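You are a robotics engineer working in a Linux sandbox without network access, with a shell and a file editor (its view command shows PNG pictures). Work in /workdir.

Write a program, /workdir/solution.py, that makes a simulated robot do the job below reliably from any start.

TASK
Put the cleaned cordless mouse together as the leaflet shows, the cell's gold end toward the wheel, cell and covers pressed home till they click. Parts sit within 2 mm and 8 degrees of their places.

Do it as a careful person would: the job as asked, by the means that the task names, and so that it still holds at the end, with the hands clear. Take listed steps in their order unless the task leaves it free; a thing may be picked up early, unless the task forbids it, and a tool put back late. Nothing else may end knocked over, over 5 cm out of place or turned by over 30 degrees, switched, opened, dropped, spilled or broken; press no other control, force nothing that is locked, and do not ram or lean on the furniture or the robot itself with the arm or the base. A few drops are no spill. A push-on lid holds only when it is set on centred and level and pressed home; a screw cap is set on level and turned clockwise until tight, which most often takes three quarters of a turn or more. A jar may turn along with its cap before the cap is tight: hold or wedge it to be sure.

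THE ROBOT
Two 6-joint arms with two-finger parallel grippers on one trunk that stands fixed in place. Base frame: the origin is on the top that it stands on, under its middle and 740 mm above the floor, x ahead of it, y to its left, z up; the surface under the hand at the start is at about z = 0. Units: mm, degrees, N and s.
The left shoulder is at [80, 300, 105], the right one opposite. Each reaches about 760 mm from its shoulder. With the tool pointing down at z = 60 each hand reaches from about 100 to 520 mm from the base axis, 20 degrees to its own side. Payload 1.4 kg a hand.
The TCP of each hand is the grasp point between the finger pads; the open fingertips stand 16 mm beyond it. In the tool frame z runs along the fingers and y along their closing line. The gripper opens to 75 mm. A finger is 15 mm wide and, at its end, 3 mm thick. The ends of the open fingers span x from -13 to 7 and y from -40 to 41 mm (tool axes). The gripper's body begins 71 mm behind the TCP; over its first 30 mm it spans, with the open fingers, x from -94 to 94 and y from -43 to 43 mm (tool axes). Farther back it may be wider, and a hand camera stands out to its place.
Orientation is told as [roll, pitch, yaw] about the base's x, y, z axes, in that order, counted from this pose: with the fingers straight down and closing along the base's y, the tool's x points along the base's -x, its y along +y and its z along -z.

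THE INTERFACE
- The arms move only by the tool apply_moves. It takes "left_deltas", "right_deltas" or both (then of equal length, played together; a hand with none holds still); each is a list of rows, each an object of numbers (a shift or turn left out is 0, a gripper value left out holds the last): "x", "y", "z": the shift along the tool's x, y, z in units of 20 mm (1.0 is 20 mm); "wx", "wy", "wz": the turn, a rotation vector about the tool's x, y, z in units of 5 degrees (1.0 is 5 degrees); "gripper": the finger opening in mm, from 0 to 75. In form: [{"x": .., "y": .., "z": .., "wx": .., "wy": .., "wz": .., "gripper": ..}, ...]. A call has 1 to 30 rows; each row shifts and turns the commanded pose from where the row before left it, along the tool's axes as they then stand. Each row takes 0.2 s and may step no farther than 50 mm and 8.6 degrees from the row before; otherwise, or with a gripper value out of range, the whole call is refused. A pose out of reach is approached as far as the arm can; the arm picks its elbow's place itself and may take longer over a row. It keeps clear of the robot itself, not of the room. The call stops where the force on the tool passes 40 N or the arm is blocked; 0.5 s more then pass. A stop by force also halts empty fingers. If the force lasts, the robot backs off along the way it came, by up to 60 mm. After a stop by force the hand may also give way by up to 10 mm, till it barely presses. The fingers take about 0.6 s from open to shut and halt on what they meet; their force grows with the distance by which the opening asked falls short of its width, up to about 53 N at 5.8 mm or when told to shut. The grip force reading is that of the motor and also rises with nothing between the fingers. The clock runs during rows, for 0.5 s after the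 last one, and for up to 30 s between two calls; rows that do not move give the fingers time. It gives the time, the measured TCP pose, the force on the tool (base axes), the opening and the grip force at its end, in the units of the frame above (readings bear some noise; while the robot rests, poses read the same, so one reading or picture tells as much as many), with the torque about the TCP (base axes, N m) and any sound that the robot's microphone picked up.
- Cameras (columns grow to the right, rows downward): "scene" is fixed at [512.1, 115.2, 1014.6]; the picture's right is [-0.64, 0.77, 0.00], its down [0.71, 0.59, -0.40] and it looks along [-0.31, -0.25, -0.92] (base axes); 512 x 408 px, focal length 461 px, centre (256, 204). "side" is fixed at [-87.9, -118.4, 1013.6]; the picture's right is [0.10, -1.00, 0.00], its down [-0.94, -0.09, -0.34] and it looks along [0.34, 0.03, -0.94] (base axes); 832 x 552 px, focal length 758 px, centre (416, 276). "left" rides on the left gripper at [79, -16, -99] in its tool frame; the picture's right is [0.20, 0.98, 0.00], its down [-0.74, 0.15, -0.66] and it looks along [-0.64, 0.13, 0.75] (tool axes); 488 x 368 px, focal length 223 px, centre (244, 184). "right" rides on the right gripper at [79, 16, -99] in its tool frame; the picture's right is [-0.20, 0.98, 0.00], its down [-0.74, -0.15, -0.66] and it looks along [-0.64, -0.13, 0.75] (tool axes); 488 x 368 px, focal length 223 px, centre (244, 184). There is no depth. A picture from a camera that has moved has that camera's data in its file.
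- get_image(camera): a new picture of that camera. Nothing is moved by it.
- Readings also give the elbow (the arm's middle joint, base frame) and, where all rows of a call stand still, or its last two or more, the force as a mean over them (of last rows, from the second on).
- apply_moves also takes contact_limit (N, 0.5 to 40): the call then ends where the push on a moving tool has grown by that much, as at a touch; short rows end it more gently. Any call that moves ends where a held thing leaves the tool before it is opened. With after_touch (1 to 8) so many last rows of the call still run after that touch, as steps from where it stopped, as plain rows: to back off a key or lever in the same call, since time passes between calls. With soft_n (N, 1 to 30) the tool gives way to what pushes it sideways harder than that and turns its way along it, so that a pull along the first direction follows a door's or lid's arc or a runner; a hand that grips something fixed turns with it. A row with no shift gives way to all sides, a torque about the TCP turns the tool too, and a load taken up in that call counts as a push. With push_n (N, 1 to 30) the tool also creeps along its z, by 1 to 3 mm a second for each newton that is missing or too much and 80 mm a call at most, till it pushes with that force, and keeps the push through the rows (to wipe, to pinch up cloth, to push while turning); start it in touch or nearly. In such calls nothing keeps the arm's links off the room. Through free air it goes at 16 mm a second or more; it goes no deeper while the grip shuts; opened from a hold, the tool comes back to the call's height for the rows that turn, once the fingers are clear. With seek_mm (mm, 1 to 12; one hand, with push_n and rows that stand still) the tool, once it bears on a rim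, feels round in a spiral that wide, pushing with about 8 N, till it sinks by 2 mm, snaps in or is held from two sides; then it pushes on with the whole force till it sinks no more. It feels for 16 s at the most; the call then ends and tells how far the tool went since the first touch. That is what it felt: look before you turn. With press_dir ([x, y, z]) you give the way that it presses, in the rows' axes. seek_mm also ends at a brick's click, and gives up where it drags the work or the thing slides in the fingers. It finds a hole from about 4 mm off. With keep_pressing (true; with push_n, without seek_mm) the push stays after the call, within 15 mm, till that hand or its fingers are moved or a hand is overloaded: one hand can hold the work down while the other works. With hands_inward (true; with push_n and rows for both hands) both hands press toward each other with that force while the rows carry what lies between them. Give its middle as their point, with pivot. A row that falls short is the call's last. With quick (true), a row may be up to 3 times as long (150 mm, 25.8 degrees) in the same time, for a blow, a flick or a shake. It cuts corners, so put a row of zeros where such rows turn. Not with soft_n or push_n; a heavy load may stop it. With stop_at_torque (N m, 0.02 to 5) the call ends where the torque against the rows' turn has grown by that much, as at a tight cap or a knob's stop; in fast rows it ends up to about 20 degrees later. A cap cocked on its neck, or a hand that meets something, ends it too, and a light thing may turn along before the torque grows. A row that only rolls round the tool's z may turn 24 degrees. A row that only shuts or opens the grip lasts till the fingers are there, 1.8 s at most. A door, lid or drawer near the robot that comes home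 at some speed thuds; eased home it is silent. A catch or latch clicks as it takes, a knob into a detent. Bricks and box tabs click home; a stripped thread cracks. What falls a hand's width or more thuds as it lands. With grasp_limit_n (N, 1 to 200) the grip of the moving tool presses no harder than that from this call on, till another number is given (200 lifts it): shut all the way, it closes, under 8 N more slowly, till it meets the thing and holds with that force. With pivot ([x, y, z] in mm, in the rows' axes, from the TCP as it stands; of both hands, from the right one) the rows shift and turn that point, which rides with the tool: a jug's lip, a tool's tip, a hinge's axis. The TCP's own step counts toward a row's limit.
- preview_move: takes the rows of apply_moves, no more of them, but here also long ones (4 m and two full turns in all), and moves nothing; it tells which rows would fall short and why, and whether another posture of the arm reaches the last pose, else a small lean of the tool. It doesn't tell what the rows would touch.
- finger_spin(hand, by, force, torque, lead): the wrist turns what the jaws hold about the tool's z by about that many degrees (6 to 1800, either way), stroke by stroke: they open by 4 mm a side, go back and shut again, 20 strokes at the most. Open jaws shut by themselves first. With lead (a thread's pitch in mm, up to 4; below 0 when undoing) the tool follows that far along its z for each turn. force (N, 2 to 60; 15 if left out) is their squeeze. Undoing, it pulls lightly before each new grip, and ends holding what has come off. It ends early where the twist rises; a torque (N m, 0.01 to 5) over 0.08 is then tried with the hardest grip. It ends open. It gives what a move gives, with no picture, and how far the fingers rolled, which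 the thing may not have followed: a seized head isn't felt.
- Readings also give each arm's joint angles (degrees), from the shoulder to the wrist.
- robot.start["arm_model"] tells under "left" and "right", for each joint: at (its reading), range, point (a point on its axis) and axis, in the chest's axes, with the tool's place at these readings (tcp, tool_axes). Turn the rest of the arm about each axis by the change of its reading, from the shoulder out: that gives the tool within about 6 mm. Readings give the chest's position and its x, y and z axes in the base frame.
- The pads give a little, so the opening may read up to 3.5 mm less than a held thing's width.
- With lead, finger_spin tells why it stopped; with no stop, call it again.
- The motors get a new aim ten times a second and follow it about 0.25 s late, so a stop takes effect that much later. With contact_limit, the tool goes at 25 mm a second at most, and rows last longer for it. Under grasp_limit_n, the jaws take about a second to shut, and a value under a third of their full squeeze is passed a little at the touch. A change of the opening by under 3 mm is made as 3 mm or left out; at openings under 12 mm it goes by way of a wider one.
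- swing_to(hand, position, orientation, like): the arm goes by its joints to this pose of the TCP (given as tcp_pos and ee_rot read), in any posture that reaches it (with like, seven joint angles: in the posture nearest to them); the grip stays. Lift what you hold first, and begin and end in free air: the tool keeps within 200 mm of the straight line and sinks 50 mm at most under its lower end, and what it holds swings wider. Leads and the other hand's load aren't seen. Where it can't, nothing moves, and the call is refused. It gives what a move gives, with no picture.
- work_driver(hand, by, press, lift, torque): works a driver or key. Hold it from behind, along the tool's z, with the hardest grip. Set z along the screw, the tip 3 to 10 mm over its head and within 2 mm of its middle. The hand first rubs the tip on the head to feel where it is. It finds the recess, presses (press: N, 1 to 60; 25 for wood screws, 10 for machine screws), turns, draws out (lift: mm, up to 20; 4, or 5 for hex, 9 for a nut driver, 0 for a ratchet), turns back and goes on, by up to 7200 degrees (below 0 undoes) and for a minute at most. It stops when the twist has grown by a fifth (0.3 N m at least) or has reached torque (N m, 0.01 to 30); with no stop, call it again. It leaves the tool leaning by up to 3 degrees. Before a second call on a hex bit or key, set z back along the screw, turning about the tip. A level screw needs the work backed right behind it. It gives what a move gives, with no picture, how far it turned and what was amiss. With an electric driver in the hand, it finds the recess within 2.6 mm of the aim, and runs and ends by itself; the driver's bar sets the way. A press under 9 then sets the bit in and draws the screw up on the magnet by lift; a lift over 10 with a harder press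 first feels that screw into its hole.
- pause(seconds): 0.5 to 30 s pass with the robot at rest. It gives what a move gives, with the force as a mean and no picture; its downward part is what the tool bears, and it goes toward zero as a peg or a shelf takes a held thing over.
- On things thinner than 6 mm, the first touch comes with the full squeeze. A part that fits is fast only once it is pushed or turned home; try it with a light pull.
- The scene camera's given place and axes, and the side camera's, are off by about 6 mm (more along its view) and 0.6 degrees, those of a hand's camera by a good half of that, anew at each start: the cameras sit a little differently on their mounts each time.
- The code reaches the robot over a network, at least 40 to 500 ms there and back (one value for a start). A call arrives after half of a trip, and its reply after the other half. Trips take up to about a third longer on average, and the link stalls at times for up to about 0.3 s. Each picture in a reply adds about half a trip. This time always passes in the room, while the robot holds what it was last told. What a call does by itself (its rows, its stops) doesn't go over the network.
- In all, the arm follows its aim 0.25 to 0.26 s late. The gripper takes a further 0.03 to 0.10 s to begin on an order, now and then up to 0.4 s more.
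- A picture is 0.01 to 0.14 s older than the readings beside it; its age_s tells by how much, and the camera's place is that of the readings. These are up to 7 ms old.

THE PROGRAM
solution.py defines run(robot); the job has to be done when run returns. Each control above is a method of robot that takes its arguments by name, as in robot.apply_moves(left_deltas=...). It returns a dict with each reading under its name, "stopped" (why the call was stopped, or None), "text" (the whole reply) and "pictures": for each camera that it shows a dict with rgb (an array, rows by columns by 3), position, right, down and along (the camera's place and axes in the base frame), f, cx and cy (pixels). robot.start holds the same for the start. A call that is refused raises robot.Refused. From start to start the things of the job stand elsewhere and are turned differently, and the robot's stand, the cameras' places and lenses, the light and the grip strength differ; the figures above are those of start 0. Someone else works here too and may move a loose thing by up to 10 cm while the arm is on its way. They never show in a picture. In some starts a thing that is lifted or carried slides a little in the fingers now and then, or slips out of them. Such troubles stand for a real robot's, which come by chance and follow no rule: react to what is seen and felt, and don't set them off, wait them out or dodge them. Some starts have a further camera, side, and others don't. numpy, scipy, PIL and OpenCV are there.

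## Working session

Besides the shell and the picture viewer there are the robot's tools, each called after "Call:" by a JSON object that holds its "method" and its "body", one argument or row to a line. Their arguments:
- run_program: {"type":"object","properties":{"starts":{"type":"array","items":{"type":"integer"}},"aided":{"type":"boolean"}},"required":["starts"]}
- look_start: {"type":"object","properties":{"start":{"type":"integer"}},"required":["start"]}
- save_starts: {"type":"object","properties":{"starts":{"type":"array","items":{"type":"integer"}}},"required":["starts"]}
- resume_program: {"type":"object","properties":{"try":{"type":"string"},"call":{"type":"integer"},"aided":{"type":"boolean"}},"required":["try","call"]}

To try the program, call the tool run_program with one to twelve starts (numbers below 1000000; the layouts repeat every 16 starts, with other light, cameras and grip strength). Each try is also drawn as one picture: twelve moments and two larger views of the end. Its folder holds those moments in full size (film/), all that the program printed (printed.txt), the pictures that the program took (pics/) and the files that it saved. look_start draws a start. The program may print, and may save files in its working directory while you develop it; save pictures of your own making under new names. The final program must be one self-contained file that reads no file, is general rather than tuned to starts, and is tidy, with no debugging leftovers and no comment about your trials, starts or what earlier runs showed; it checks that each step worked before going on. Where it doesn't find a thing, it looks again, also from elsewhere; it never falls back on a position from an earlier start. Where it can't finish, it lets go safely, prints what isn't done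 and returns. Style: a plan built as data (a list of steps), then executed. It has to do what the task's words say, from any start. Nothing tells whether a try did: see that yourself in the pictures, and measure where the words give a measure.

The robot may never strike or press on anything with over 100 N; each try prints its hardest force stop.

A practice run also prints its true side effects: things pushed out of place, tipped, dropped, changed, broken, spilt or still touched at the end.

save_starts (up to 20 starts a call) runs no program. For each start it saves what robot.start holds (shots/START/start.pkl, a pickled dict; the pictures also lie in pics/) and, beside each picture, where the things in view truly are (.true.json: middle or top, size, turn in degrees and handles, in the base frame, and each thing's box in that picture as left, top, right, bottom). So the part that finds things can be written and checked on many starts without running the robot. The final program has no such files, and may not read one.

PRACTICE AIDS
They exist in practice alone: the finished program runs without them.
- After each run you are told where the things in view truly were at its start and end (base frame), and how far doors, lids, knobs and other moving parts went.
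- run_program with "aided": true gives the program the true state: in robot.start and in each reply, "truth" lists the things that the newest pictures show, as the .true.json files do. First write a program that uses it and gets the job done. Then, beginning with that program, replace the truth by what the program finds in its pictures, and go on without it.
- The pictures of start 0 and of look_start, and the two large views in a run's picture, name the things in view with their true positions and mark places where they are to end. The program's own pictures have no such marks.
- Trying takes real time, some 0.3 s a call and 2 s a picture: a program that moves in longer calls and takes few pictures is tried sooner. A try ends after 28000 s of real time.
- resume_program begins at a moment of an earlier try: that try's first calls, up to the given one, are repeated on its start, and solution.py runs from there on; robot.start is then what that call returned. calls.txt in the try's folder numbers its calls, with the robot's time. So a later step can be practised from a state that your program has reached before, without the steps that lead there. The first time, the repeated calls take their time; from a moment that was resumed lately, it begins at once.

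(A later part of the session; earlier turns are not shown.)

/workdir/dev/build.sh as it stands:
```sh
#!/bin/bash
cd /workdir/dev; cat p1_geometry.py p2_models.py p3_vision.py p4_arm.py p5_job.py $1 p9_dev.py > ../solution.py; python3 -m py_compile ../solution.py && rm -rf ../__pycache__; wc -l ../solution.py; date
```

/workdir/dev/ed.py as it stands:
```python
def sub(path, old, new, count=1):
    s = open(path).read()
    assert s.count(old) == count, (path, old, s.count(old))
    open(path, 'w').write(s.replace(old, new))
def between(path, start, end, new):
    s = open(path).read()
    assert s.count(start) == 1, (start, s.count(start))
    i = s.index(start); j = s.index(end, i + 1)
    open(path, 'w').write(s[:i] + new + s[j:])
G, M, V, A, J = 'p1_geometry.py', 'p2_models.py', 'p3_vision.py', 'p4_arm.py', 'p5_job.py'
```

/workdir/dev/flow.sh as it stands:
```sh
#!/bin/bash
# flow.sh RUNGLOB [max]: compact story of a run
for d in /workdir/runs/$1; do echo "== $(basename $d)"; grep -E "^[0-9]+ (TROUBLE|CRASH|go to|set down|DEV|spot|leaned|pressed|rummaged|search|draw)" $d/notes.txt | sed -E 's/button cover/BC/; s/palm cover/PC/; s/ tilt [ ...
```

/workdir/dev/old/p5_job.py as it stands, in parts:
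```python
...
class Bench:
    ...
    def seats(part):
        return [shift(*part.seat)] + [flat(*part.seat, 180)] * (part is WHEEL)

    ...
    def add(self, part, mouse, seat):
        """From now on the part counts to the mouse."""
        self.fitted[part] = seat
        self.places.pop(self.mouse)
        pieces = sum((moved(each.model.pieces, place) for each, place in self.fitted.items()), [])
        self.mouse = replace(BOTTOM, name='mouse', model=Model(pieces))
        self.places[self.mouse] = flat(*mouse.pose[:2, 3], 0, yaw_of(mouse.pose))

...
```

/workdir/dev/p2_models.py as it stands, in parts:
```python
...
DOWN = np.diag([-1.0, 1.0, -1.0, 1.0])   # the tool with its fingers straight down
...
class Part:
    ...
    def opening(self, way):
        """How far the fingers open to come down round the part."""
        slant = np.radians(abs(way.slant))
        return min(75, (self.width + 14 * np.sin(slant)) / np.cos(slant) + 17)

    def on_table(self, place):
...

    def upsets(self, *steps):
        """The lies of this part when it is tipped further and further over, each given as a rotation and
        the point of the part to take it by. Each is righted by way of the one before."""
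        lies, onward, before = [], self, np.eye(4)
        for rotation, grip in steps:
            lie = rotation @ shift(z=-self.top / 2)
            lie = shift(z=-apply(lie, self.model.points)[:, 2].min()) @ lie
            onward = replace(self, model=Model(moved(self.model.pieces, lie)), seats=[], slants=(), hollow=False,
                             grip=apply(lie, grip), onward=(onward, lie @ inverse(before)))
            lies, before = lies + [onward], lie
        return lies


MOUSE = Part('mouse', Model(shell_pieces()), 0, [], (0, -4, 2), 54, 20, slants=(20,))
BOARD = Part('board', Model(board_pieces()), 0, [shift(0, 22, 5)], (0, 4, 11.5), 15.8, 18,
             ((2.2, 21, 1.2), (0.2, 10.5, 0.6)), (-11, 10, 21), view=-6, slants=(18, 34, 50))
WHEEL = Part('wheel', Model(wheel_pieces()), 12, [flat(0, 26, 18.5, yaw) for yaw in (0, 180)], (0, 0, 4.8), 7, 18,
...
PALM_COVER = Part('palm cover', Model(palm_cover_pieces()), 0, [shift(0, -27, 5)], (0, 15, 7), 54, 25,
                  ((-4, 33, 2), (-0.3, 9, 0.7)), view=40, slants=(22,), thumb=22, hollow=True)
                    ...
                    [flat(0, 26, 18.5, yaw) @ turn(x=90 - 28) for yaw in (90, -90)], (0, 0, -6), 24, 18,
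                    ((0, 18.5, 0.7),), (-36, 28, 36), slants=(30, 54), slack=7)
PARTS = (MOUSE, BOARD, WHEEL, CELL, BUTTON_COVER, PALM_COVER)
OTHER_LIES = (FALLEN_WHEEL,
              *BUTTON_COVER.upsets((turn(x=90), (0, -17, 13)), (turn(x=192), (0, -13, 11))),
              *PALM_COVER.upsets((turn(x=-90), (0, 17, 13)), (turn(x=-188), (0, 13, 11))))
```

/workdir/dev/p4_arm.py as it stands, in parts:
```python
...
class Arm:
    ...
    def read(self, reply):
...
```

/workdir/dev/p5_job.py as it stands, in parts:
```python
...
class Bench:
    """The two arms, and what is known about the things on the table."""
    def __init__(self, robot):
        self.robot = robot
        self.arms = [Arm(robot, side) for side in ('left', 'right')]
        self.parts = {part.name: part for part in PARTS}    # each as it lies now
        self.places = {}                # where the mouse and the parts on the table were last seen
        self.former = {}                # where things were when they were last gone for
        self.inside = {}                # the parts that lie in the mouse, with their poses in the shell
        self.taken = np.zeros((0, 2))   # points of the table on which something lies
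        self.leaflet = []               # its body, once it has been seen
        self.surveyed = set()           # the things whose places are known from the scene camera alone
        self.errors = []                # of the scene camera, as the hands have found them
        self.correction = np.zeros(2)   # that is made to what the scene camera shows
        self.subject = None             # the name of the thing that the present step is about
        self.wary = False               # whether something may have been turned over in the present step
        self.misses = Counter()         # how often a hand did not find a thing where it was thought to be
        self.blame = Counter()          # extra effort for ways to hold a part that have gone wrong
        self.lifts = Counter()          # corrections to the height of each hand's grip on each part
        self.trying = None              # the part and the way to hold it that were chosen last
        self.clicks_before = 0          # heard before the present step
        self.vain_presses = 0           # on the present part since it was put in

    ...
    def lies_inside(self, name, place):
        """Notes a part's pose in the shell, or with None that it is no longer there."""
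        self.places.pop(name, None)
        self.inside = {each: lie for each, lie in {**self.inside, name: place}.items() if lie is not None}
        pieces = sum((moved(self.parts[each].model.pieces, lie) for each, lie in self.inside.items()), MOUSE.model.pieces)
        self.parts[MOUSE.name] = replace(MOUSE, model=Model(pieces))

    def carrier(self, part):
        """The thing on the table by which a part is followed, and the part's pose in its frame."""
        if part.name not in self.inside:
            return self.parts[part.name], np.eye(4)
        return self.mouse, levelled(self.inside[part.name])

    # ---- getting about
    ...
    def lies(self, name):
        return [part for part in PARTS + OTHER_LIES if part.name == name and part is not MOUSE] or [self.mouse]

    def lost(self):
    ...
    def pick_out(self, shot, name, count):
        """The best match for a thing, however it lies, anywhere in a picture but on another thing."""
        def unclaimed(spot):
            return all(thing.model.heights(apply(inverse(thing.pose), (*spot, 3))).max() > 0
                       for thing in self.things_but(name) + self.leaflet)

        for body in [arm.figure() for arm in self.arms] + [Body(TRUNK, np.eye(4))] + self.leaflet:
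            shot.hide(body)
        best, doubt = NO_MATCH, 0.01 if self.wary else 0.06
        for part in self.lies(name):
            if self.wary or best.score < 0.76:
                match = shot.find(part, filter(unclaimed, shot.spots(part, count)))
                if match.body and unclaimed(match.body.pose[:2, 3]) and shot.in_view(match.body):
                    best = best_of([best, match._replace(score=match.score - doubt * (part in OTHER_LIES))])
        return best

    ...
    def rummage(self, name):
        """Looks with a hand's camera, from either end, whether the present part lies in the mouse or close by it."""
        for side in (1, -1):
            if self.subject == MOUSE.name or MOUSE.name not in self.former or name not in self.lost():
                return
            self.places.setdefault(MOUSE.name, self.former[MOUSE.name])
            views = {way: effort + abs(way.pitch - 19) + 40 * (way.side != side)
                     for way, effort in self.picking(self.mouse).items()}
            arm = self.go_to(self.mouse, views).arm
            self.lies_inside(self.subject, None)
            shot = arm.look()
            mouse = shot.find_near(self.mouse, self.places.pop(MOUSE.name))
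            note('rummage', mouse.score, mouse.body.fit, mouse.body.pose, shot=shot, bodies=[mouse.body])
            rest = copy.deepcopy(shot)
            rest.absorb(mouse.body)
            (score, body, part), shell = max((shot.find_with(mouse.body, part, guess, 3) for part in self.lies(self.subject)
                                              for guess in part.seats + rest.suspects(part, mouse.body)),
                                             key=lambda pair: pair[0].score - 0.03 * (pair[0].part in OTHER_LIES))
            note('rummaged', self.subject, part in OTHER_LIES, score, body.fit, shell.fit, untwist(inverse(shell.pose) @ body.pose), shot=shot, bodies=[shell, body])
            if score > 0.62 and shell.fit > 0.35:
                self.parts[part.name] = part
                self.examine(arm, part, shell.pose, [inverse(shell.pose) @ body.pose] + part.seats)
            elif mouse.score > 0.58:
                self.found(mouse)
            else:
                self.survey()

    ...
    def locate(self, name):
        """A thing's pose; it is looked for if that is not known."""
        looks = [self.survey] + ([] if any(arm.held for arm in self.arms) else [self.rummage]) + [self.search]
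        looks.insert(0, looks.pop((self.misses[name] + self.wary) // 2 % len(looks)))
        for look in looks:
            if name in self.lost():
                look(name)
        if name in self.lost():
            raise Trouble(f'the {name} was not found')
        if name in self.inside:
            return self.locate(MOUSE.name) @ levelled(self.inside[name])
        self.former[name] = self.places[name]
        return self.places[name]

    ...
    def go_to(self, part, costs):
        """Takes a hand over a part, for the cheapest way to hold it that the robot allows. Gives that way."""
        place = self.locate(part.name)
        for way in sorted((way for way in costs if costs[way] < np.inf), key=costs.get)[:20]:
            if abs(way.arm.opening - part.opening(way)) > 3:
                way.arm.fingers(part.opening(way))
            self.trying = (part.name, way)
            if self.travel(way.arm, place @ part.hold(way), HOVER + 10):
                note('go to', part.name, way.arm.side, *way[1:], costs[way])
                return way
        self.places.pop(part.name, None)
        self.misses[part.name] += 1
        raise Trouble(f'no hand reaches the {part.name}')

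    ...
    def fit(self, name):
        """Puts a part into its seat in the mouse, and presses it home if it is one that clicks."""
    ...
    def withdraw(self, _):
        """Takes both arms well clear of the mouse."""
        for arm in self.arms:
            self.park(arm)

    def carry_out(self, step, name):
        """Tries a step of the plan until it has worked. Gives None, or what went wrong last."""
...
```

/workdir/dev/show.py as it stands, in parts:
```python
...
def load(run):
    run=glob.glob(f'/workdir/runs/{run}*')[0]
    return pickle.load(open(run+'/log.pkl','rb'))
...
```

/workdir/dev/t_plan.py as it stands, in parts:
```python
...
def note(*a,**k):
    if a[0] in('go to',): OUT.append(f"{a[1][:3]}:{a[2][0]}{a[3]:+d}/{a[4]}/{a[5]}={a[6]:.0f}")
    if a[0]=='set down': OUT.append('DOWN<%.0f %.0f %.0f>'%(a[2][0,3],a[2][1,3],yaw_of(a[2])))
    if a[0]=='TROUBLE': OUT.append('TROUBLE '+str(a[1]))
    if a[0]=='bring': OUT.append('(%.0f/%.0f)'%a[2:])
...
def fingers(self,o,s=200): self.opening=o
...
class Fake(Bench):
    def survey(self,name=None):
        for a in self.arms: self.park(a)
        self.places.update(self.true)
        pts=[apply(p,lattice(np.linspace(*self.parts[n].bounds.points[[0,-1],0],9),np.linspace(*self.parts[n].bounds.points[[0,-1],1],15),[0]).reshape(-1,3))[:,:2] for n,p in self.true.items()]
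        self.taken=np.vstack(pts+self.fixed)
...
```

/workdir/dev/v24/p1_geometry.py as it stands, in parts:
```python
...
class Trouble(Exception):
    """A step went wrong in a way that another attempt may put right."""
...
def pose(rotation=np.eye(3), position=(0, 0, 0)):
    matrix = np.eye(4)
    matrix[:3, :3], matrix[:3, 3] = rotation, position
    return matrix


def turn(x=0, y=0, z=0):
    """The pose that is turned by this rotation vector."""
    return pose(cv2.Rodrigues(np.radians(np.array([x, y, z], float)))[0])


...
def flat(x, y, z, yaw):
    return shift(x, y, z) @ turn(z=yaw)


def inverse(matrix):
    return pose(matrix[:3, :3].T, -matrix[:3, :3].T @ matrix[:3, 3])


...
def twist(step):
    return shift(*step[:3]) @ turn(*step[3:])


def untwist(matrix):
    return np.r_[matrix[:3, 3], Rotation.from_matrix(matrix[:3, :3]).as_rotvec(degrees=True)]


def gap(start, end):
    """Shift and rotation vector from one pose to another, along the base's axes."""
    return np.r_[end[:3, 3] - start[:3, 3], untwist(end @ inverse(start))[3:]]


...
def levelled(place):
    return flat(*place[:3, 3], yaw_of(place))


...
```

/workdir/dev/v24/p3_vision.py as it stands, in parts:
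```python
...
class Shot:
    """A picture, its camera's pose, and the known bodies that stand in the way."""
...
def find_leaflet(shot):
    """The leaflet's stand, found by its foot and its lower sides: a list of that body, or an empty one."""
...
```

```bash
cd /workdir/dev; cat > x_resume.py <<'EOF'


def run(robot):
    import pickle
    now = robot.start['time']
    for line in open('/workdir/dev/resume.txt'):
        folder, call, name, *only = line.strip().split(',')
        start, calls, notes = pickle.load(open(f'/workdir/runs/{folder}/log.pkl', 'rb'))
        if abs(calls[int(call) - 1][2]['time'] - now) < 6: break
    robot.start = start
    B = Bench(robot)
    for kind, kw, reply in calls[:int(call)]:
        for arm in B.arms:
            if kind == 'swing_to' and kw['hand'] == arm.side:
                arm.aim = pose(Rotation.from_euler('xyz', kw['orientation'], degrees=True).as_matrix(), kw['position']) @ DOWN
            for row in kw.get(arm.side + '_deltas', []) if kind == 'apply_moves' else []:
                arm.aim = arm.aim @ twist(np.array([row.get(k, 0) for k in ('x', 'y', 'z', 'wx', 'wy', 'wz')]) * (20, 20, 20, 5, 5, 5))
    reply = robot.pause(seconds=0.5)
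    for a in B.arms: a.read(reply); note('DEV aim', gap(a.aim, a.reading))
    k = [p.name for p in PARTS].index(name)
    for p in PARTS[1:k]: B.lies_inside(p.name, p.seats[0])
    B.leaflet = find_leaflet(Shot(start['pictures']['scene']))
    for p in PARTS[k:]: B.places[p.name] = flat(0, 0, 0, 0)
    B.places.pop(name)
    B.survey()
    for p in PARTS[k + 1:]: B.places.pop(p.name)
    B.survey(); B.locate('mouse'); B.places.pop(name, None)
    first = [True]
    def step(B, name):
        if first: first.pop(); raise Trouble('resumed')
        B.fit(name)
    print(B.carry_out(step, name))
    B.withdraw(None)
EOF
printf '025_start98,247,button cover\n025_start103,116,wheel\n025_start102,54,board\n' > resume.txt; ./build.sh x_resume.py
```

```text
1981 ../solution.py
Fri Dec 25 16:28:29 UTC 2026
```

Call:
{"method": "resume_program", "body": {
  "try": "025_start98",
  "call": 247
}}

```text
start 98: the program ran to its end; ended at 942 s after 131 calls; force stops 0; side effects: none; picture: runs/026_start98/film.png
truly, at the start (base frame, mm): mouse bottom shell middle [354.0, -154.0, 10.0], turned -46.0 degrees; mouse board middle [162.0, 19.0, 8.0], turned -104.0 degrees; mouse wheel middle [189.0, 176.0, 12.0], turned 12.0 degrees; penlight cell middle [49.0, -79.0, 7.0], turned 7.0 degrees; button cover middle [314.0, -258.0, 14.0], turned -168.0 degrees; palm cover middle [171.0, -345.0, 15.0], turned -121.0 degrees; leaflet middle [567.0, -209.0, 133.0], turned -91.0 degrees; scorched cell middle [279.0, 485.0, 13.0], turned -90.0 degrees; spare cell rest middle [278.0, 485.0, 3.0], turned -90.0 degrees; cell rest middle [268.0, 80.0, 3.0], turned -90.0 degrees; wheel holder middle [318.0, 5.0, 5.0], turned -90.0 degrees; pack cover middle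 [278.0, 700.0, 20.0], turned -90.0 degrees; battery pack shell middle [278.0, 700.0, 16.0], turned -90.0 degrees; leaflet middle [587.0, 700.0, 133.0], turned -90.0 degrees
truly, at the end (base frame, mm): mouse bottom shell middle [206.0, -53.0, 10.0], turned -62.0 degrees; mouse board middle [226.0, -43.0, 13.0], turned -64.0 degrees; mouse wheel middle [229.0, -41.0, 19.0], turned 115.0 degrees; penlight cell middle [188.0, -63.0, 14.0], turned -61.0 degrees; button cover middle [254.0, -74.0, 20.0], turned -71.0 degrees; palm cover middle [171.0, -345.0, 15.0], turned -121.0 degrees; scorched cell middle [279.0, 485.0, 13.0], turned -90.0 degrees; spare cell rest middle [278.0, 485.0, 3.0], turned -90.0 degrees; pack cover middle [278.0, 700.0, 20.0], turned -90.0 degrees; battery pack shell middle [278.0, 700.0, 16.0], turned -90.0 degrees
the fingers do not get to the button cover
```

Call:
{"method": "resume_program", "body": {
  "try": "025_start103",
  "call": 116
}}

```text
start 103: the program ran to its end; ended at 867 s after 361 calls; force stops 0; side effects: none; picture: runs/027_start103/film.png
truly, at the start (base frame, mm): mouse bottom shell middle [205.0, -246.0, 10.0], turned 57.0 degrees; mouse board middle [188.0, 162.0, 8.0], turned -103.0 degrees; mouse wheel middle [192.0, -40.0, 12.0], turned 97.0 degrees; penlight cell middle [280.0, 48.0, 7.0], turned 66.0 degrees; button cover middle [114.0, 6.0, 14.0], turned -133.0 degrees; palm cover middle [368.0, 0.0, 15.0], turned 179.0 degrees; wheel holder middle [268.0, 205.0, 5.0], turned -90.0 degrees; cell rest middle [218.0, 280.0, 3.0], turned -90.0 degrees; leaflet middle [557.0, 70.0, 133.0], turned -91.0 degrees
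truly, at the end (base frame, mm): mouse bottom shell middle [209.0, -99.0, 10.0], turned 105.0 degrees; mouse board middle [187.0, -103.0, 13.0], turned 103.0 degrees; mouse wheel middle [183.0, -104.0, 19.0], turned -76.0 degrees; penlight cell middle [280.0, 48.0, 7.0], turned 66.0 degrees; button cover middle [114.0, 6.0, 14.0], turned -133.0 degrees; palm cover middle [368.0, 0.0, 15.0], turned 179.0 degrees; cell rest middle [218.0, 280.0, 3.0], turned -90.0 degrees; wheel holder middle [268.0, 205.0, 5.0], turned -90.0 degrees
None
```

```bash
cd /workdir/dev; export OMP_NUM_THREADS=1; ./flow.sh 027_start103; echo; grep -vE "survey|track" ../runs/026_start98/notes.txt | cut -c1-150 | head -60
```

```text
== 027_start103
1 DEV aim [-2 -2 -0 -1 0 -0]|1 DEV aim [-0 0 0 -0 0 -0]|7 !! resumed|75 !! no hand reaches the wheel|79 mouse R 1 19 0 9|80 rummaged wheel- 0 0 0 [1 25 18 -0 0 -1]|87 mouse L -1 19 0 13|88 rummaged wheel- 0 0 0 [1 26 18 0 -2 0]|159 !! no hand reaches the wheel|162 mouse R 1 19 0 6|163 rummaged wheel- 0 0 0 [-0 26 18 -0 1 2]|169 mouse L -1 19 0 13|170 rummaged wheel- 0 0 0 [0 28 20 -0 0 -0]|241 !! no hand reaches the wheel|245 search wheel 0 <229 -238 10 14>|248 search wheel 0 <144 -143 7 58>|251 search wheel 0 <321 -330 12 -166>|254 search wheel 0 <426 100 8 136>|257 search wheel 0 <453 217 7 76>|260 search wheel 0 None|266 search wheel 0 <395 429 9 -135>|269 search wheel 0 <68 -175 12 -138>|279 wheel R 1 19 -54 131|280 see8 88 <65 -174 18 -126>|294 wheel R 1 27 -54 182|295 see8 86 <68 -174 18 -125>|305 !! the wheel has slid in the fingers|314 !! the wheel slipped|321 search wheel 0 <189 -23 9 -99>|328 wheel R -1 27 0 41|329 see8 92 <200 -13 18 -99>|343 see21 79 <210 -108 -4 105>|

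0 mount left 0.67 [3.2 -2.7 -7.2]
0 mount right 0.59 [4.9 0.8 0.5]
1 DEV aim [-1.0 -1.0 -1.9 -0.9 0.5 -0.7]
1 DEV aim [0.3 -0.3 0.3 0.1 0.0 -0.1]
8 TROUBLE resumed
9 bring button cover 237.00 0.00
13 go to button cover right -1 0 0 235.00
14 spot button cover 29 0.57 0.33 <258.0 -77.6 -1.1 yaw -66.7 tilt 4.1>
16 spot button cover 29 0.61 0.36 <249.0 -79.0 8.0 yaw -69.5 tilt 3.1>
22 go to mouse left 1 19 0 7.10
23 rummage 0.68 0.71 <200.6 -63.8 5.2 yaw -62.3 tilt 2.0>
23 rummaged button cover False 0.76 0.70 0.83 [36.6 31.5 4.8 0.8 16.3 -13.6]
24 examine button cover (0.77 0.43) ([37.4 4.3 -2.0 0.9 16.3 -13.7]) 0.81 0.72
24 bring button cover 2.00 0.00
30 go to button cover right -1 0 0 2.00
31 spot mouse 34 0.76 0.59 <204.8 -61.3 1.5 yaw -59.0 tilt 3.4>
32 near [8.8 6.5 -24.0 -2.9 1.9 3.1]
34 near [2.0 0.0 0.3 -0.2 -0.3 -0.2]
34 near [2.0 0.0 -29.9 -0.2 -0.3 -0.2]
38 near [0.5 -0.2 0.0 -1.6 -1.3 0.1]
39 TROUBLE the fingers do not get to the button cover
39 bring button cover 3.56 0.00
44 go to button cover left -1 0 0 3.56
45 spot mouse 34 0.80 0.73 <203.8 -60.0 3.1 yaw -61.0 tilt 4.5>
46 near [-6.7 4.9 -25.1 -3.2 -1.4 -0.1]
48 near [-1.6 -2.2 5.3 -0.6 0.1 -0.3]
48 near [-1.6 -2.2 -24.9 -0.6 0.1 -0.3]
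53 near [2.1 0.4 0.4 1.0 -1.1 -0.3]
56 near [0.2 -0.8 1.0 0.8 -0.3 0.1]
57 TROUBLE the fingers do not get to the button cover
57 bring button cover 27.51 15.00
59 go to button cover left -1 10 0 27.51
60 spot mouse 34 0.84 0.80 <202.5 -54.0 4.8 yaw -61.1 tilt 0.5>
61 near [-0.6 0.6 -20.2 -0.4 0.5 -0.2]
63 near [0.1 -1.6 0.5 0.1 -0.4 -0.0]
63 near [0.1 -1.6 -29.8 0.1 -0.4 -0.0]
69 near [-3.6 -3.3 -0.2 0.1 0.9 -0.8]
71 near [-0.2 -3.1 -0.3 1.4 1.8 -0.8]
76 near [1.3 -2.5 -0.4 2.1 2.4 -1.2]
77 TROUBLE the fingers do not get to the button cover
77 bring button cover 30.33 15.00
83 go to button cover right -1 -10 0 30.33
84 spot mouse 34 0.68 0.44 <208.8 -59.5 0.8 yaw -62.1 tilt 1.2>
85 near [4.8 -7.4 -24.7 -0.2 -0.2 -1.1]
87 near [2.3 -1.1 1.6 -0.2 -0.1 -0.5]
87 near [2.3 -1.1 -28.7 -0.2 -0.1 -0.5]
96 near [-0.0 -1.8 0.4 -0.5 0.4 -0.6]
97 TROUBLE the fingers do not get to the button cover
97 bring button cover 40.00 20.00
99 go to button cover right -1 0 0 40.00
100 spot mouse 34 0.73 0.50 <209.0 -59.5 3.0 yaw -63.6 tilt 1.1>
101 near [-3.5 -0.7 -20.7 0.5 0.8 -1.1]
103 near [-2.4 1.0 -0.3 0.2 0.3 0.0]
103 near [-2.4 1.0 -30.6 0.2 0.3 0.0]
107 near [-0.5 0.4 0.7 -0.8 0.1 0.6]
108 TROUBLE the fingers do not get to the button cover
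108 bring button cover 41.07 20.00
113 go to button cover left -1 -10 0 41.07
114 spot mouse 34 0.73 0.55 <202.3 -58.9 4.9 yaw -64.2 tilt 1.3>
115 near [-8.9 1.3 -16.2 1.0 -0.4 -0.6]
```

```bash
cd /workdir/dev; export OMP_NUM_THREADS=1; cat > e9.py <<'EOF'
from ed import *
sub(M, """        slant = np.radians(abs(way.slant))
        return min(75, (self.width + 14 * np.sin(slant)) / np.cos(slant) + 17)
""", """        sine, cosine = np.sin(np.radians(abs(way.slant))), np.cos(np.radians(way.slant))
        span = min((self.width + 14 * sine) / cosine, self.width * cosine + np.ptp(self.rim[:, 1]) * sine)
        return min(75, span + 17)
""")
sub(M, "slants=(30, 54), slack=7)", "slants=(28, 54, 78), slack=7)")
sub(M, "slants=(18, 34, 50))", "slants=(18, 32, 48))")
sub(M, """              *PALM_COVER.upsets((turn(x=-90), (0, 17, 13)), (turn(x=-188), (0, 13, 11))))
""", """              *PALM_COVER.upsets((turn(x=-90), (0, 17, 13)), (turn(x=-188), (0, 13, 11))))
# The board's plain underside is easily mistaken for a shadow, so it is looked for last.
RARE_LIES = tuple(BOARD.upsets((turn(x=133), (0, -2, 5)), (turn(x=180), (0, 0, 6)), width=30))
""")
sub(M, "def upsets(self, *steps):", "def upsets(self, *steps, **changes):")
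sub(M, "onward=(onward, lie @ inverse(before)))", "onward=(onward, lie @ inverse(before)), **changes)")
sub(J, """        return [part for part in PARTS + OTHER_LIES if part.name == name and part is not MOUSE] or [self.mouse]
""", """        \"\"\"The ways in which a thing may be lying.\"\"\"
        lies = PARTS + OTHER_LIES + (RARE_LIES if name in self.missed else ())
        return [self.mouse] if name == MOUSE.name else [part for part in lies if part.name == name]
""")
sub(J, """        self.blame = Counter() """, """        self.missed = set()             # the things for which every look has once been in vain
        self.blame = Counter() """)
sub(J, """            raise Trouble(f'the {name} was not found')
        if name in self.inside:
            return self.locate(MOUSE.name) @ levelled(self.inside[name])
""", """            self.missed.add(name)
            self.misses[name] = 1
            raise Trouble(f'the {name} was not found')
        if name in self.inside:
            return self.locate(MOUSE.name) @ self.carrier(self.parts[name])[1]
""")
sub(J, """        \"\"\"The thing on the table by which a part is followed, and the part's pose in its frame.\"\"\"
        if part.name not in self.inside:
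            return self.parts[part.name], np.eye(4)
        return self.mouse, levelled(self.inside[part.name])
""", """        \"\"\"The thing on the table by which a part is followed, and the pose in that thing's frame for which
        the hand aims: the part's own, but level unless it leans far to one side.\"\"\"
        if part.name not in self.inside:
            return self.parts[part.name], np.eye(4)
        lie = self.inside[part.name]
        lean = np.clip(untwist(inverse(levelled(lie)) @ lie)[4], -20, 20)
        return self.mouse, levelled(lie) @ turn(y=lean if abs(lean) > 10 and part.spin != 1 else 0)
""")
sub(J, "doubt * (part in OTHER_LIES)", "doubt * (part in OTHER_LIES + RARE_LIES)")
sub(J, "0.03 * (pair[0].part in OTHER_LIES))", "0.03 * (pair[0].part not in PARTS))")
EOF
python3 e9.py && ./build.sh x_resume.py
```

```text
1992 ../solution.py
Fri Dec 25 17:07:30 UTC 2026
```

Call:
{"method": "resume_program", "body": {
  "try": "025_start98",
  "call": 247
}}

```text
start 98: the program ran to its end; ended at 1163 s after 211 calls; force stops 0; side effects: none; picture: runs/028_start98/film.png
truly, at the start (base frame, mm): mouse bottom shell middle [354.0, -154.0, 10.0], turned -46.0 degrees; mouse board middle [162.0, 19.0, 8.0], turned -104.0 degrees; mouse wheel middle [189.0, 176.0, 12.0], turned 12.0 degrees; penlight cell middle [49.0, -79.0, 7.0], turned 7.0 degrees; button cover middle [314.0, -258.0, 14.0], turned -168.0 degrees; palm cover middle [171.0, -345.0, 15.0], turned -121.0 degrees; leaflet middle [567.0, -209.0, 133.0], turned -91.0 degrees; scorched cell middle [279.0, 485.0, 13.0], turned -90.0 degrees; spare cell rest middle [278.0, 485.0, 3.0], turned -90.0 degrees; cell rest middle [268.0, 80.0, 3.0], turned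 -90.0 degrees; wheel holder middle [318.0, 5.0, 5.0], turned -90.0 degrees; pack cover middle [278.0, 700.0, 20.0], turned -90.0 degrees; battery pack shell middle [278.0, 700.0, 16.0], turned -90.0 degrees; leaflet middle [587.0, 700.0, 133.0], turned -90.0 degrees
truly, at the end (base frame, mm): mouse bottom shell middle [199.0, -69.0, 10.0], turned -71.0 degrees; mouse board middle [220.0, -62.0, 13.0], turned -73.0 degrees; mouse wheel middle [224.0, -61.0, 19.0], turned 108.0 degrees; penlight cell middle [180.0, -76.0, 14.0], turned -70.0 degrees; button cover middle [225.0, -60.0, 20.0], turned -71.0 degrees; palm cover middle [171.0, -345.0, 15.0], turned -121.0 degrees; scorched cell middle [279.0, 485.0, 13.0], turned -90.0 degrees; spare cell rest middle [278.0, 485.0, 3.0], turned -90.0 degrees; pack cover middle [278.0, 700.0, 20.0], turned -90.0 degrees; battery pack shell middle [278.0, 700.0, 16.0], turned -90.0 degrees
None
```

Call:
{"method": "resume_program", "body": {
  "try": "025_start102",
  "call": 54
}}

```text
start 102: the program ran to its end; ended at 1314 s after 329 calls; force stops 0; side effects: none; picture: runs/029_start102/film.png
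truly, at the start (base frame, mm): mouse bottom shell middle [370.0, 165.0, 10.0], turned 8.0 degrees; mouse board middle [123.0, 96.0, 8.0], turned -6.0 degrees; mouse wheel middle [272.0, -113.0, 12.0], turned -92.0 degrees; penlight cell middle [289.0, 78.0, 7.0], turned -71.0 degrees; button cover middle [131.0, -97.0, 14.0], turned 95.0 degrees; palm cover middle [290.0, -215.0, 15.0], turned -53.0 degrees; wheel holder middle [268.0, 155.0, 5.0], turned -90.0 degrees; cell rest middle [218.0, 230.0, 3.0], turned -90.0 degrees; leaflet middle [539.0, -46.0, 133.0], turned -87.0 degrees; scorched cell middle [229.0, 635.0, 13.0], turned -90.0 degrees; spare cell rest middle [228.0, 635.0, 3.0], turned -90.0 degrees
truly, at the end (base frame, mm): mouse bottom shell middle [236.0, -45.0, 10.0], turned -60.0 degrees; mouse board middle [255.0, -35.0, 13.0], turned -60.0 degrees; mouse wheel middle [272.0, -113.0, 12.0], turned -92.0 degrees; penlight cell middle [289.0, 78.0, 7.0], turned -71.0 degrees; button cover middle [131.0, -97.0, 14.0], turned 95.0 degrees; palm cover middle [290.0, -215.0, 15.0], turned -53.0 degrees; scorched cell middle [229.0, 635.0, 13.0], turned -90.0 degrees; spare cell rest middle [228.0, 635.0, 3.0], turned -90.0 degrees; cell rest middle [218.0, 230.0, 3.0], turned -90.0 degrees; battery pack shell middle [228.0, 850.0, 16.0], turned -90.0 degrees; wheel holder middle [268.0, 155.0, 5.0], turned -90.0 degrees
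None
```

```bash
cd /workdir/dev; export OMP_NUM_THREADS=1; ./flow.sh 028_start98; grep -E "rummaged|examine|gripped|draw|feel" ../runs/028_start98/notes.txt | cut -c1-150 | head -24; echo; grep -vE "search|track|near|watch|station" ../runs/029_start102/notes.txt | sed -n '8,70p' | cut -c1-130
```

```text
== 028_start98
1 DEV aim [-1 -1 -1 -0 0 -0]|1 DEV aim [0 -0 0 0 0 -0]|8 !! resumed|13 BC R -1 0 0 235|14 see29 59 <251 -76 7 -68>|16 see29 59 <247 -79 11 -68>|22 mouse L 1 19 0 7|23 rummaged BC- 0 0 0 [36 31 4 0 16 -13]|29 BC R -1 0 0 2|30 see34 77 <203 -59 2 -58>|39 !! the fingers do not get to the BC|41 BC R -1 -10 0 28|42 see34 77 <207 -53 1 -60>|50 !! the fingers do not get to the BC|52 BC R -1 0 0 40|53 see34 81 <207 -53 4 -61>|62 !! the fingers do not get to the BC|64 BC R -1 10 0 54|65 see34 83 <208 -53 6 -61>|74 !! the fingers do not get to the BC|83 BC L 1 27 -22 40|84 see34 72 <200 -61 4 -61>|117 !! the mouse was lost from view|126 BC R 1 0 -22 24|127 see34 48 <213 -79 15 -60>|129 see34 56 <201 -71 -2 -73>|136 mouse L 1 10 0 14|137 rummaged BC- 0 0 0 [31 45 4 -4 14 17]|146 BC L -1 27 22 41|147 see34 75 <190 -73 5 -72>|158 draw out 3 10 0|163 set down BC <170 60 0 -90> 28|173 BC L -1 0 0 0|174 see29 89 <171 58 0 -90>|187 see30 84 <194 -76 3 -73>|205 9+|
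23 rummaged button cover False 0.76 0.70 0.81 [36.5 31.6 4.8 0.9 16.3 -13.5]
24 examine button cover (0.77 0.41) ([37.4 4.4 -2.2 0.8 16.1 -13.5]) 0.82 0.72
137 rummaged button cover False 0.75 0.70 0.64 [31.6 45.9 4.2 -4.0 14.2 17.9]
138 examine button cover (0.73 0.55) ([31.7 19.1 -1.8 -3.4 15.3 18.3]) 0.65 0.67
156 gripped 58.50 [0.6 5.4 -0.5]
158 draw out 3.54 10.93 0.71
160 feel 0.67 0.73 [6.7 -2.7 -2.0 3.1 -5.1 -21.9]
163 feel 0.91 0.95 [-0.1 0.0 -0.0 0.0 0.1 -0.0]
182 gripped 52.60 [0.1 1.6 -0.5]
184 feel 0.82 0.83 [-0.1 -0.1 0.2 -0.2 0.3 -0.2]
188 feel 0.80 0.75 [0.0 -0.1 0.1 -0.1 -0.1 0.1]
208 examine button cover (0.80 0.81) ([-0.1 0.8 -1.0 0.4 0.2 0.2]) 0.79 0.85

8 survey scene wheel 12 0.76 <279.8 -115.6 11.8 yaw 89.0 tilt 0.1>
8 survey scene cell 7 0.88 <295.8 72.5 6.8 yaw -71.0 tilt 0.3>
8 survey scene button cover 29 0.89 <140.8 -100.7 -1.0 yaw 95.0 tilt 0.6>
8 survey scene palm cover 29 0.87 <298.7 -217.0 -0.8 yaw -53.0 tilt 0.7>
8 TROUBLE resumed
9 survey scene board None 0.00 None
10 survey side board None 0.00 None
14 go to mouse left 1 19 0 7.75
15 rummage 0.59 0.71 <227.2 -56.1 5.0 yaw -60.1 tilt 2.4>
15 rummaged board False 0.00 0.03 0.72 [-1.4 23.2 4.9 -1.4 0.3 5.1]
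18 go to mouse left -1 19 0 7.02
19 rummage 0.69 0.83 <232.3 -55.6 6.7 yaw -59.7 tilt 2.9>
19 rummaged board False 0.00 0.04 0.82 [-1.4 21.6 4.5 -0.6 -0.5 0.2]
58 TROUBLE the board was not found
63 go to mouse left 1 19 0 8.00
64 rummage 0.60 0.71 <226.7 -55.6 4.6 yaw -60.1 tilt 2.5>
64 rummaged board False 0.46 0.05 0.80 [7.8 57.7 10.0 22.8 -8.7 -39.2]
71 go to mouse right -1 10 0 12.33
72 rummage 0.73 0.84 <232.1 -50.2 4.9 yaw -58.6 tilt 3.0>
72 rummaged board False 0.79 0.91 0.91 [2.1 40.8 6.8 1.3 0.1 -171.4]
73 examine board (0.76) () 0.90 0.87
73 bring board 8.54 0
80 go to board left 1 19 0 8.54
81 spot mouse 23 0.83 0.86 <231.8 -55.4 6.8 yaw -60.1 tilt 1.1>
88 gripped 29.40 [1.2 0.7 0.0]
90 draw out 1.30 9.49 0.88
92 feel 0.55 0.59 [-0.5 -0.8 -1.6 4.5 -0.0 1.0]
96 feel 0.85 0.95 [0.2 -1.5 -0.3 -4.1 -0.0 -1.4]
96 set down board <190.0 20.0 0.0 yaw 0.0 tilt 0.0> [0.0 0.0 0.0] -34.07
104 bring board 90.51 0
111 go to board right -1 -34 0 90.51
112 spot board 23 0.57 0.47 <195.8 33.3 0.2 yaw 177.8 tilt 0.5>
114 spot board 16 0.56 0.47 <195.7 31.9 6.1 yaw 178.2 tilt 1.6>
121 go to mouse left 1 19 0 7.73
122 rummage 0.72 0.83 <228.0 -54.8 4.9 yaw -60.1 tilt 0.5>
122 rummaged board False 0.44 0.19 0.82 [36.9 -18.6 6.1 22.5 -26.4 -93.6]
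129 go to mouse right -1 10 0 12.33
130 rummage 0.79 0.87 <232.0 -50.2 5.0 yaw -58.5 tilt 2.8>
130 rummaged board False 0.50 0.26 0.87 [-33.1 24.1 10.3 21.4 -14.8 -14.0]
134 survey scene board 23 0.60 <203.5 32.0 0.1 yaw 1.7 tilt 0.2>
135 survey side board 23 0.55 <201.6 41.5 0.7 yaw 16.1 tilt 1.2>
139 bring board 81.57 0
146 go to board right -1 -40 0 81.57
147 spot board 23 0.58 0.46 <195.6 38.7 -1.0 yaw 177.8 tilt 0.2>
149 spot board 23 0.59 0.61 <194.1 39.9 -6.8 yaw 179.3 tilt 0.1>
149 bring board 51.00 0
156 go to board left -1 -40 0 51.00
157 spot board 23 0.79 0.80 <191.0 22.0 11.1 yaw -2.9 tilt 0.4>
157 bring board 105.51 0
163 go to board right -1 -34 0 105.51
164 spot board 23 0.55 0.31 <46.4 181.4 7.0 yaw 88.9 tilt 0.6>
166 spot board 16 0.56 0.48 <196.0 30.5 7.4 yaw 179.8 tilt 4.8>
173 bring board 86.57 0
179 go to board right -1 -40 0 86.57
180 spot board 23 0.59 0.51 <195.4 37.5 -0.5 yaw 175.4 tilt 0.9>
180 bring board 51.00 0
186 go to board left -1 -40 0 51.00
187 spot board 23 0.82 0.86 <191.0 22.5 10.9 yaw -4.4 tilt 0.8>
187 bring board 113.58 0
193 go to board right -1 -27 0 113.58
194 spot board 23 0.55 0.37 <20.7 226.2 -7.8 yaw 91.2 tilt 2.8>
196 spot board 23 0.54 0.38 <192.7 28.2 5.0 yaw -0.7 tilt 0.3>
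203 bring board 91.57 0
```

```bash
cd /workdir/dev; cat > e9.py <<'EOF'
from ed import *
sub(J, """            if abs(way.arm.opening - part.opening(way)) > 3:
                way.arm.fingers(part.opening(way))
""", """            opening = part.opening(way) - 7 * (part.name in self.inside)
            if abs(way.arm.opening - opening) > 3:
                way.arm.fingers(opening)
""")
EOF
python3 e9.py && ./build.sh
```

```text
1960 ../solution.py
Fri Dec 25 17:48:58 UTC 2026
```

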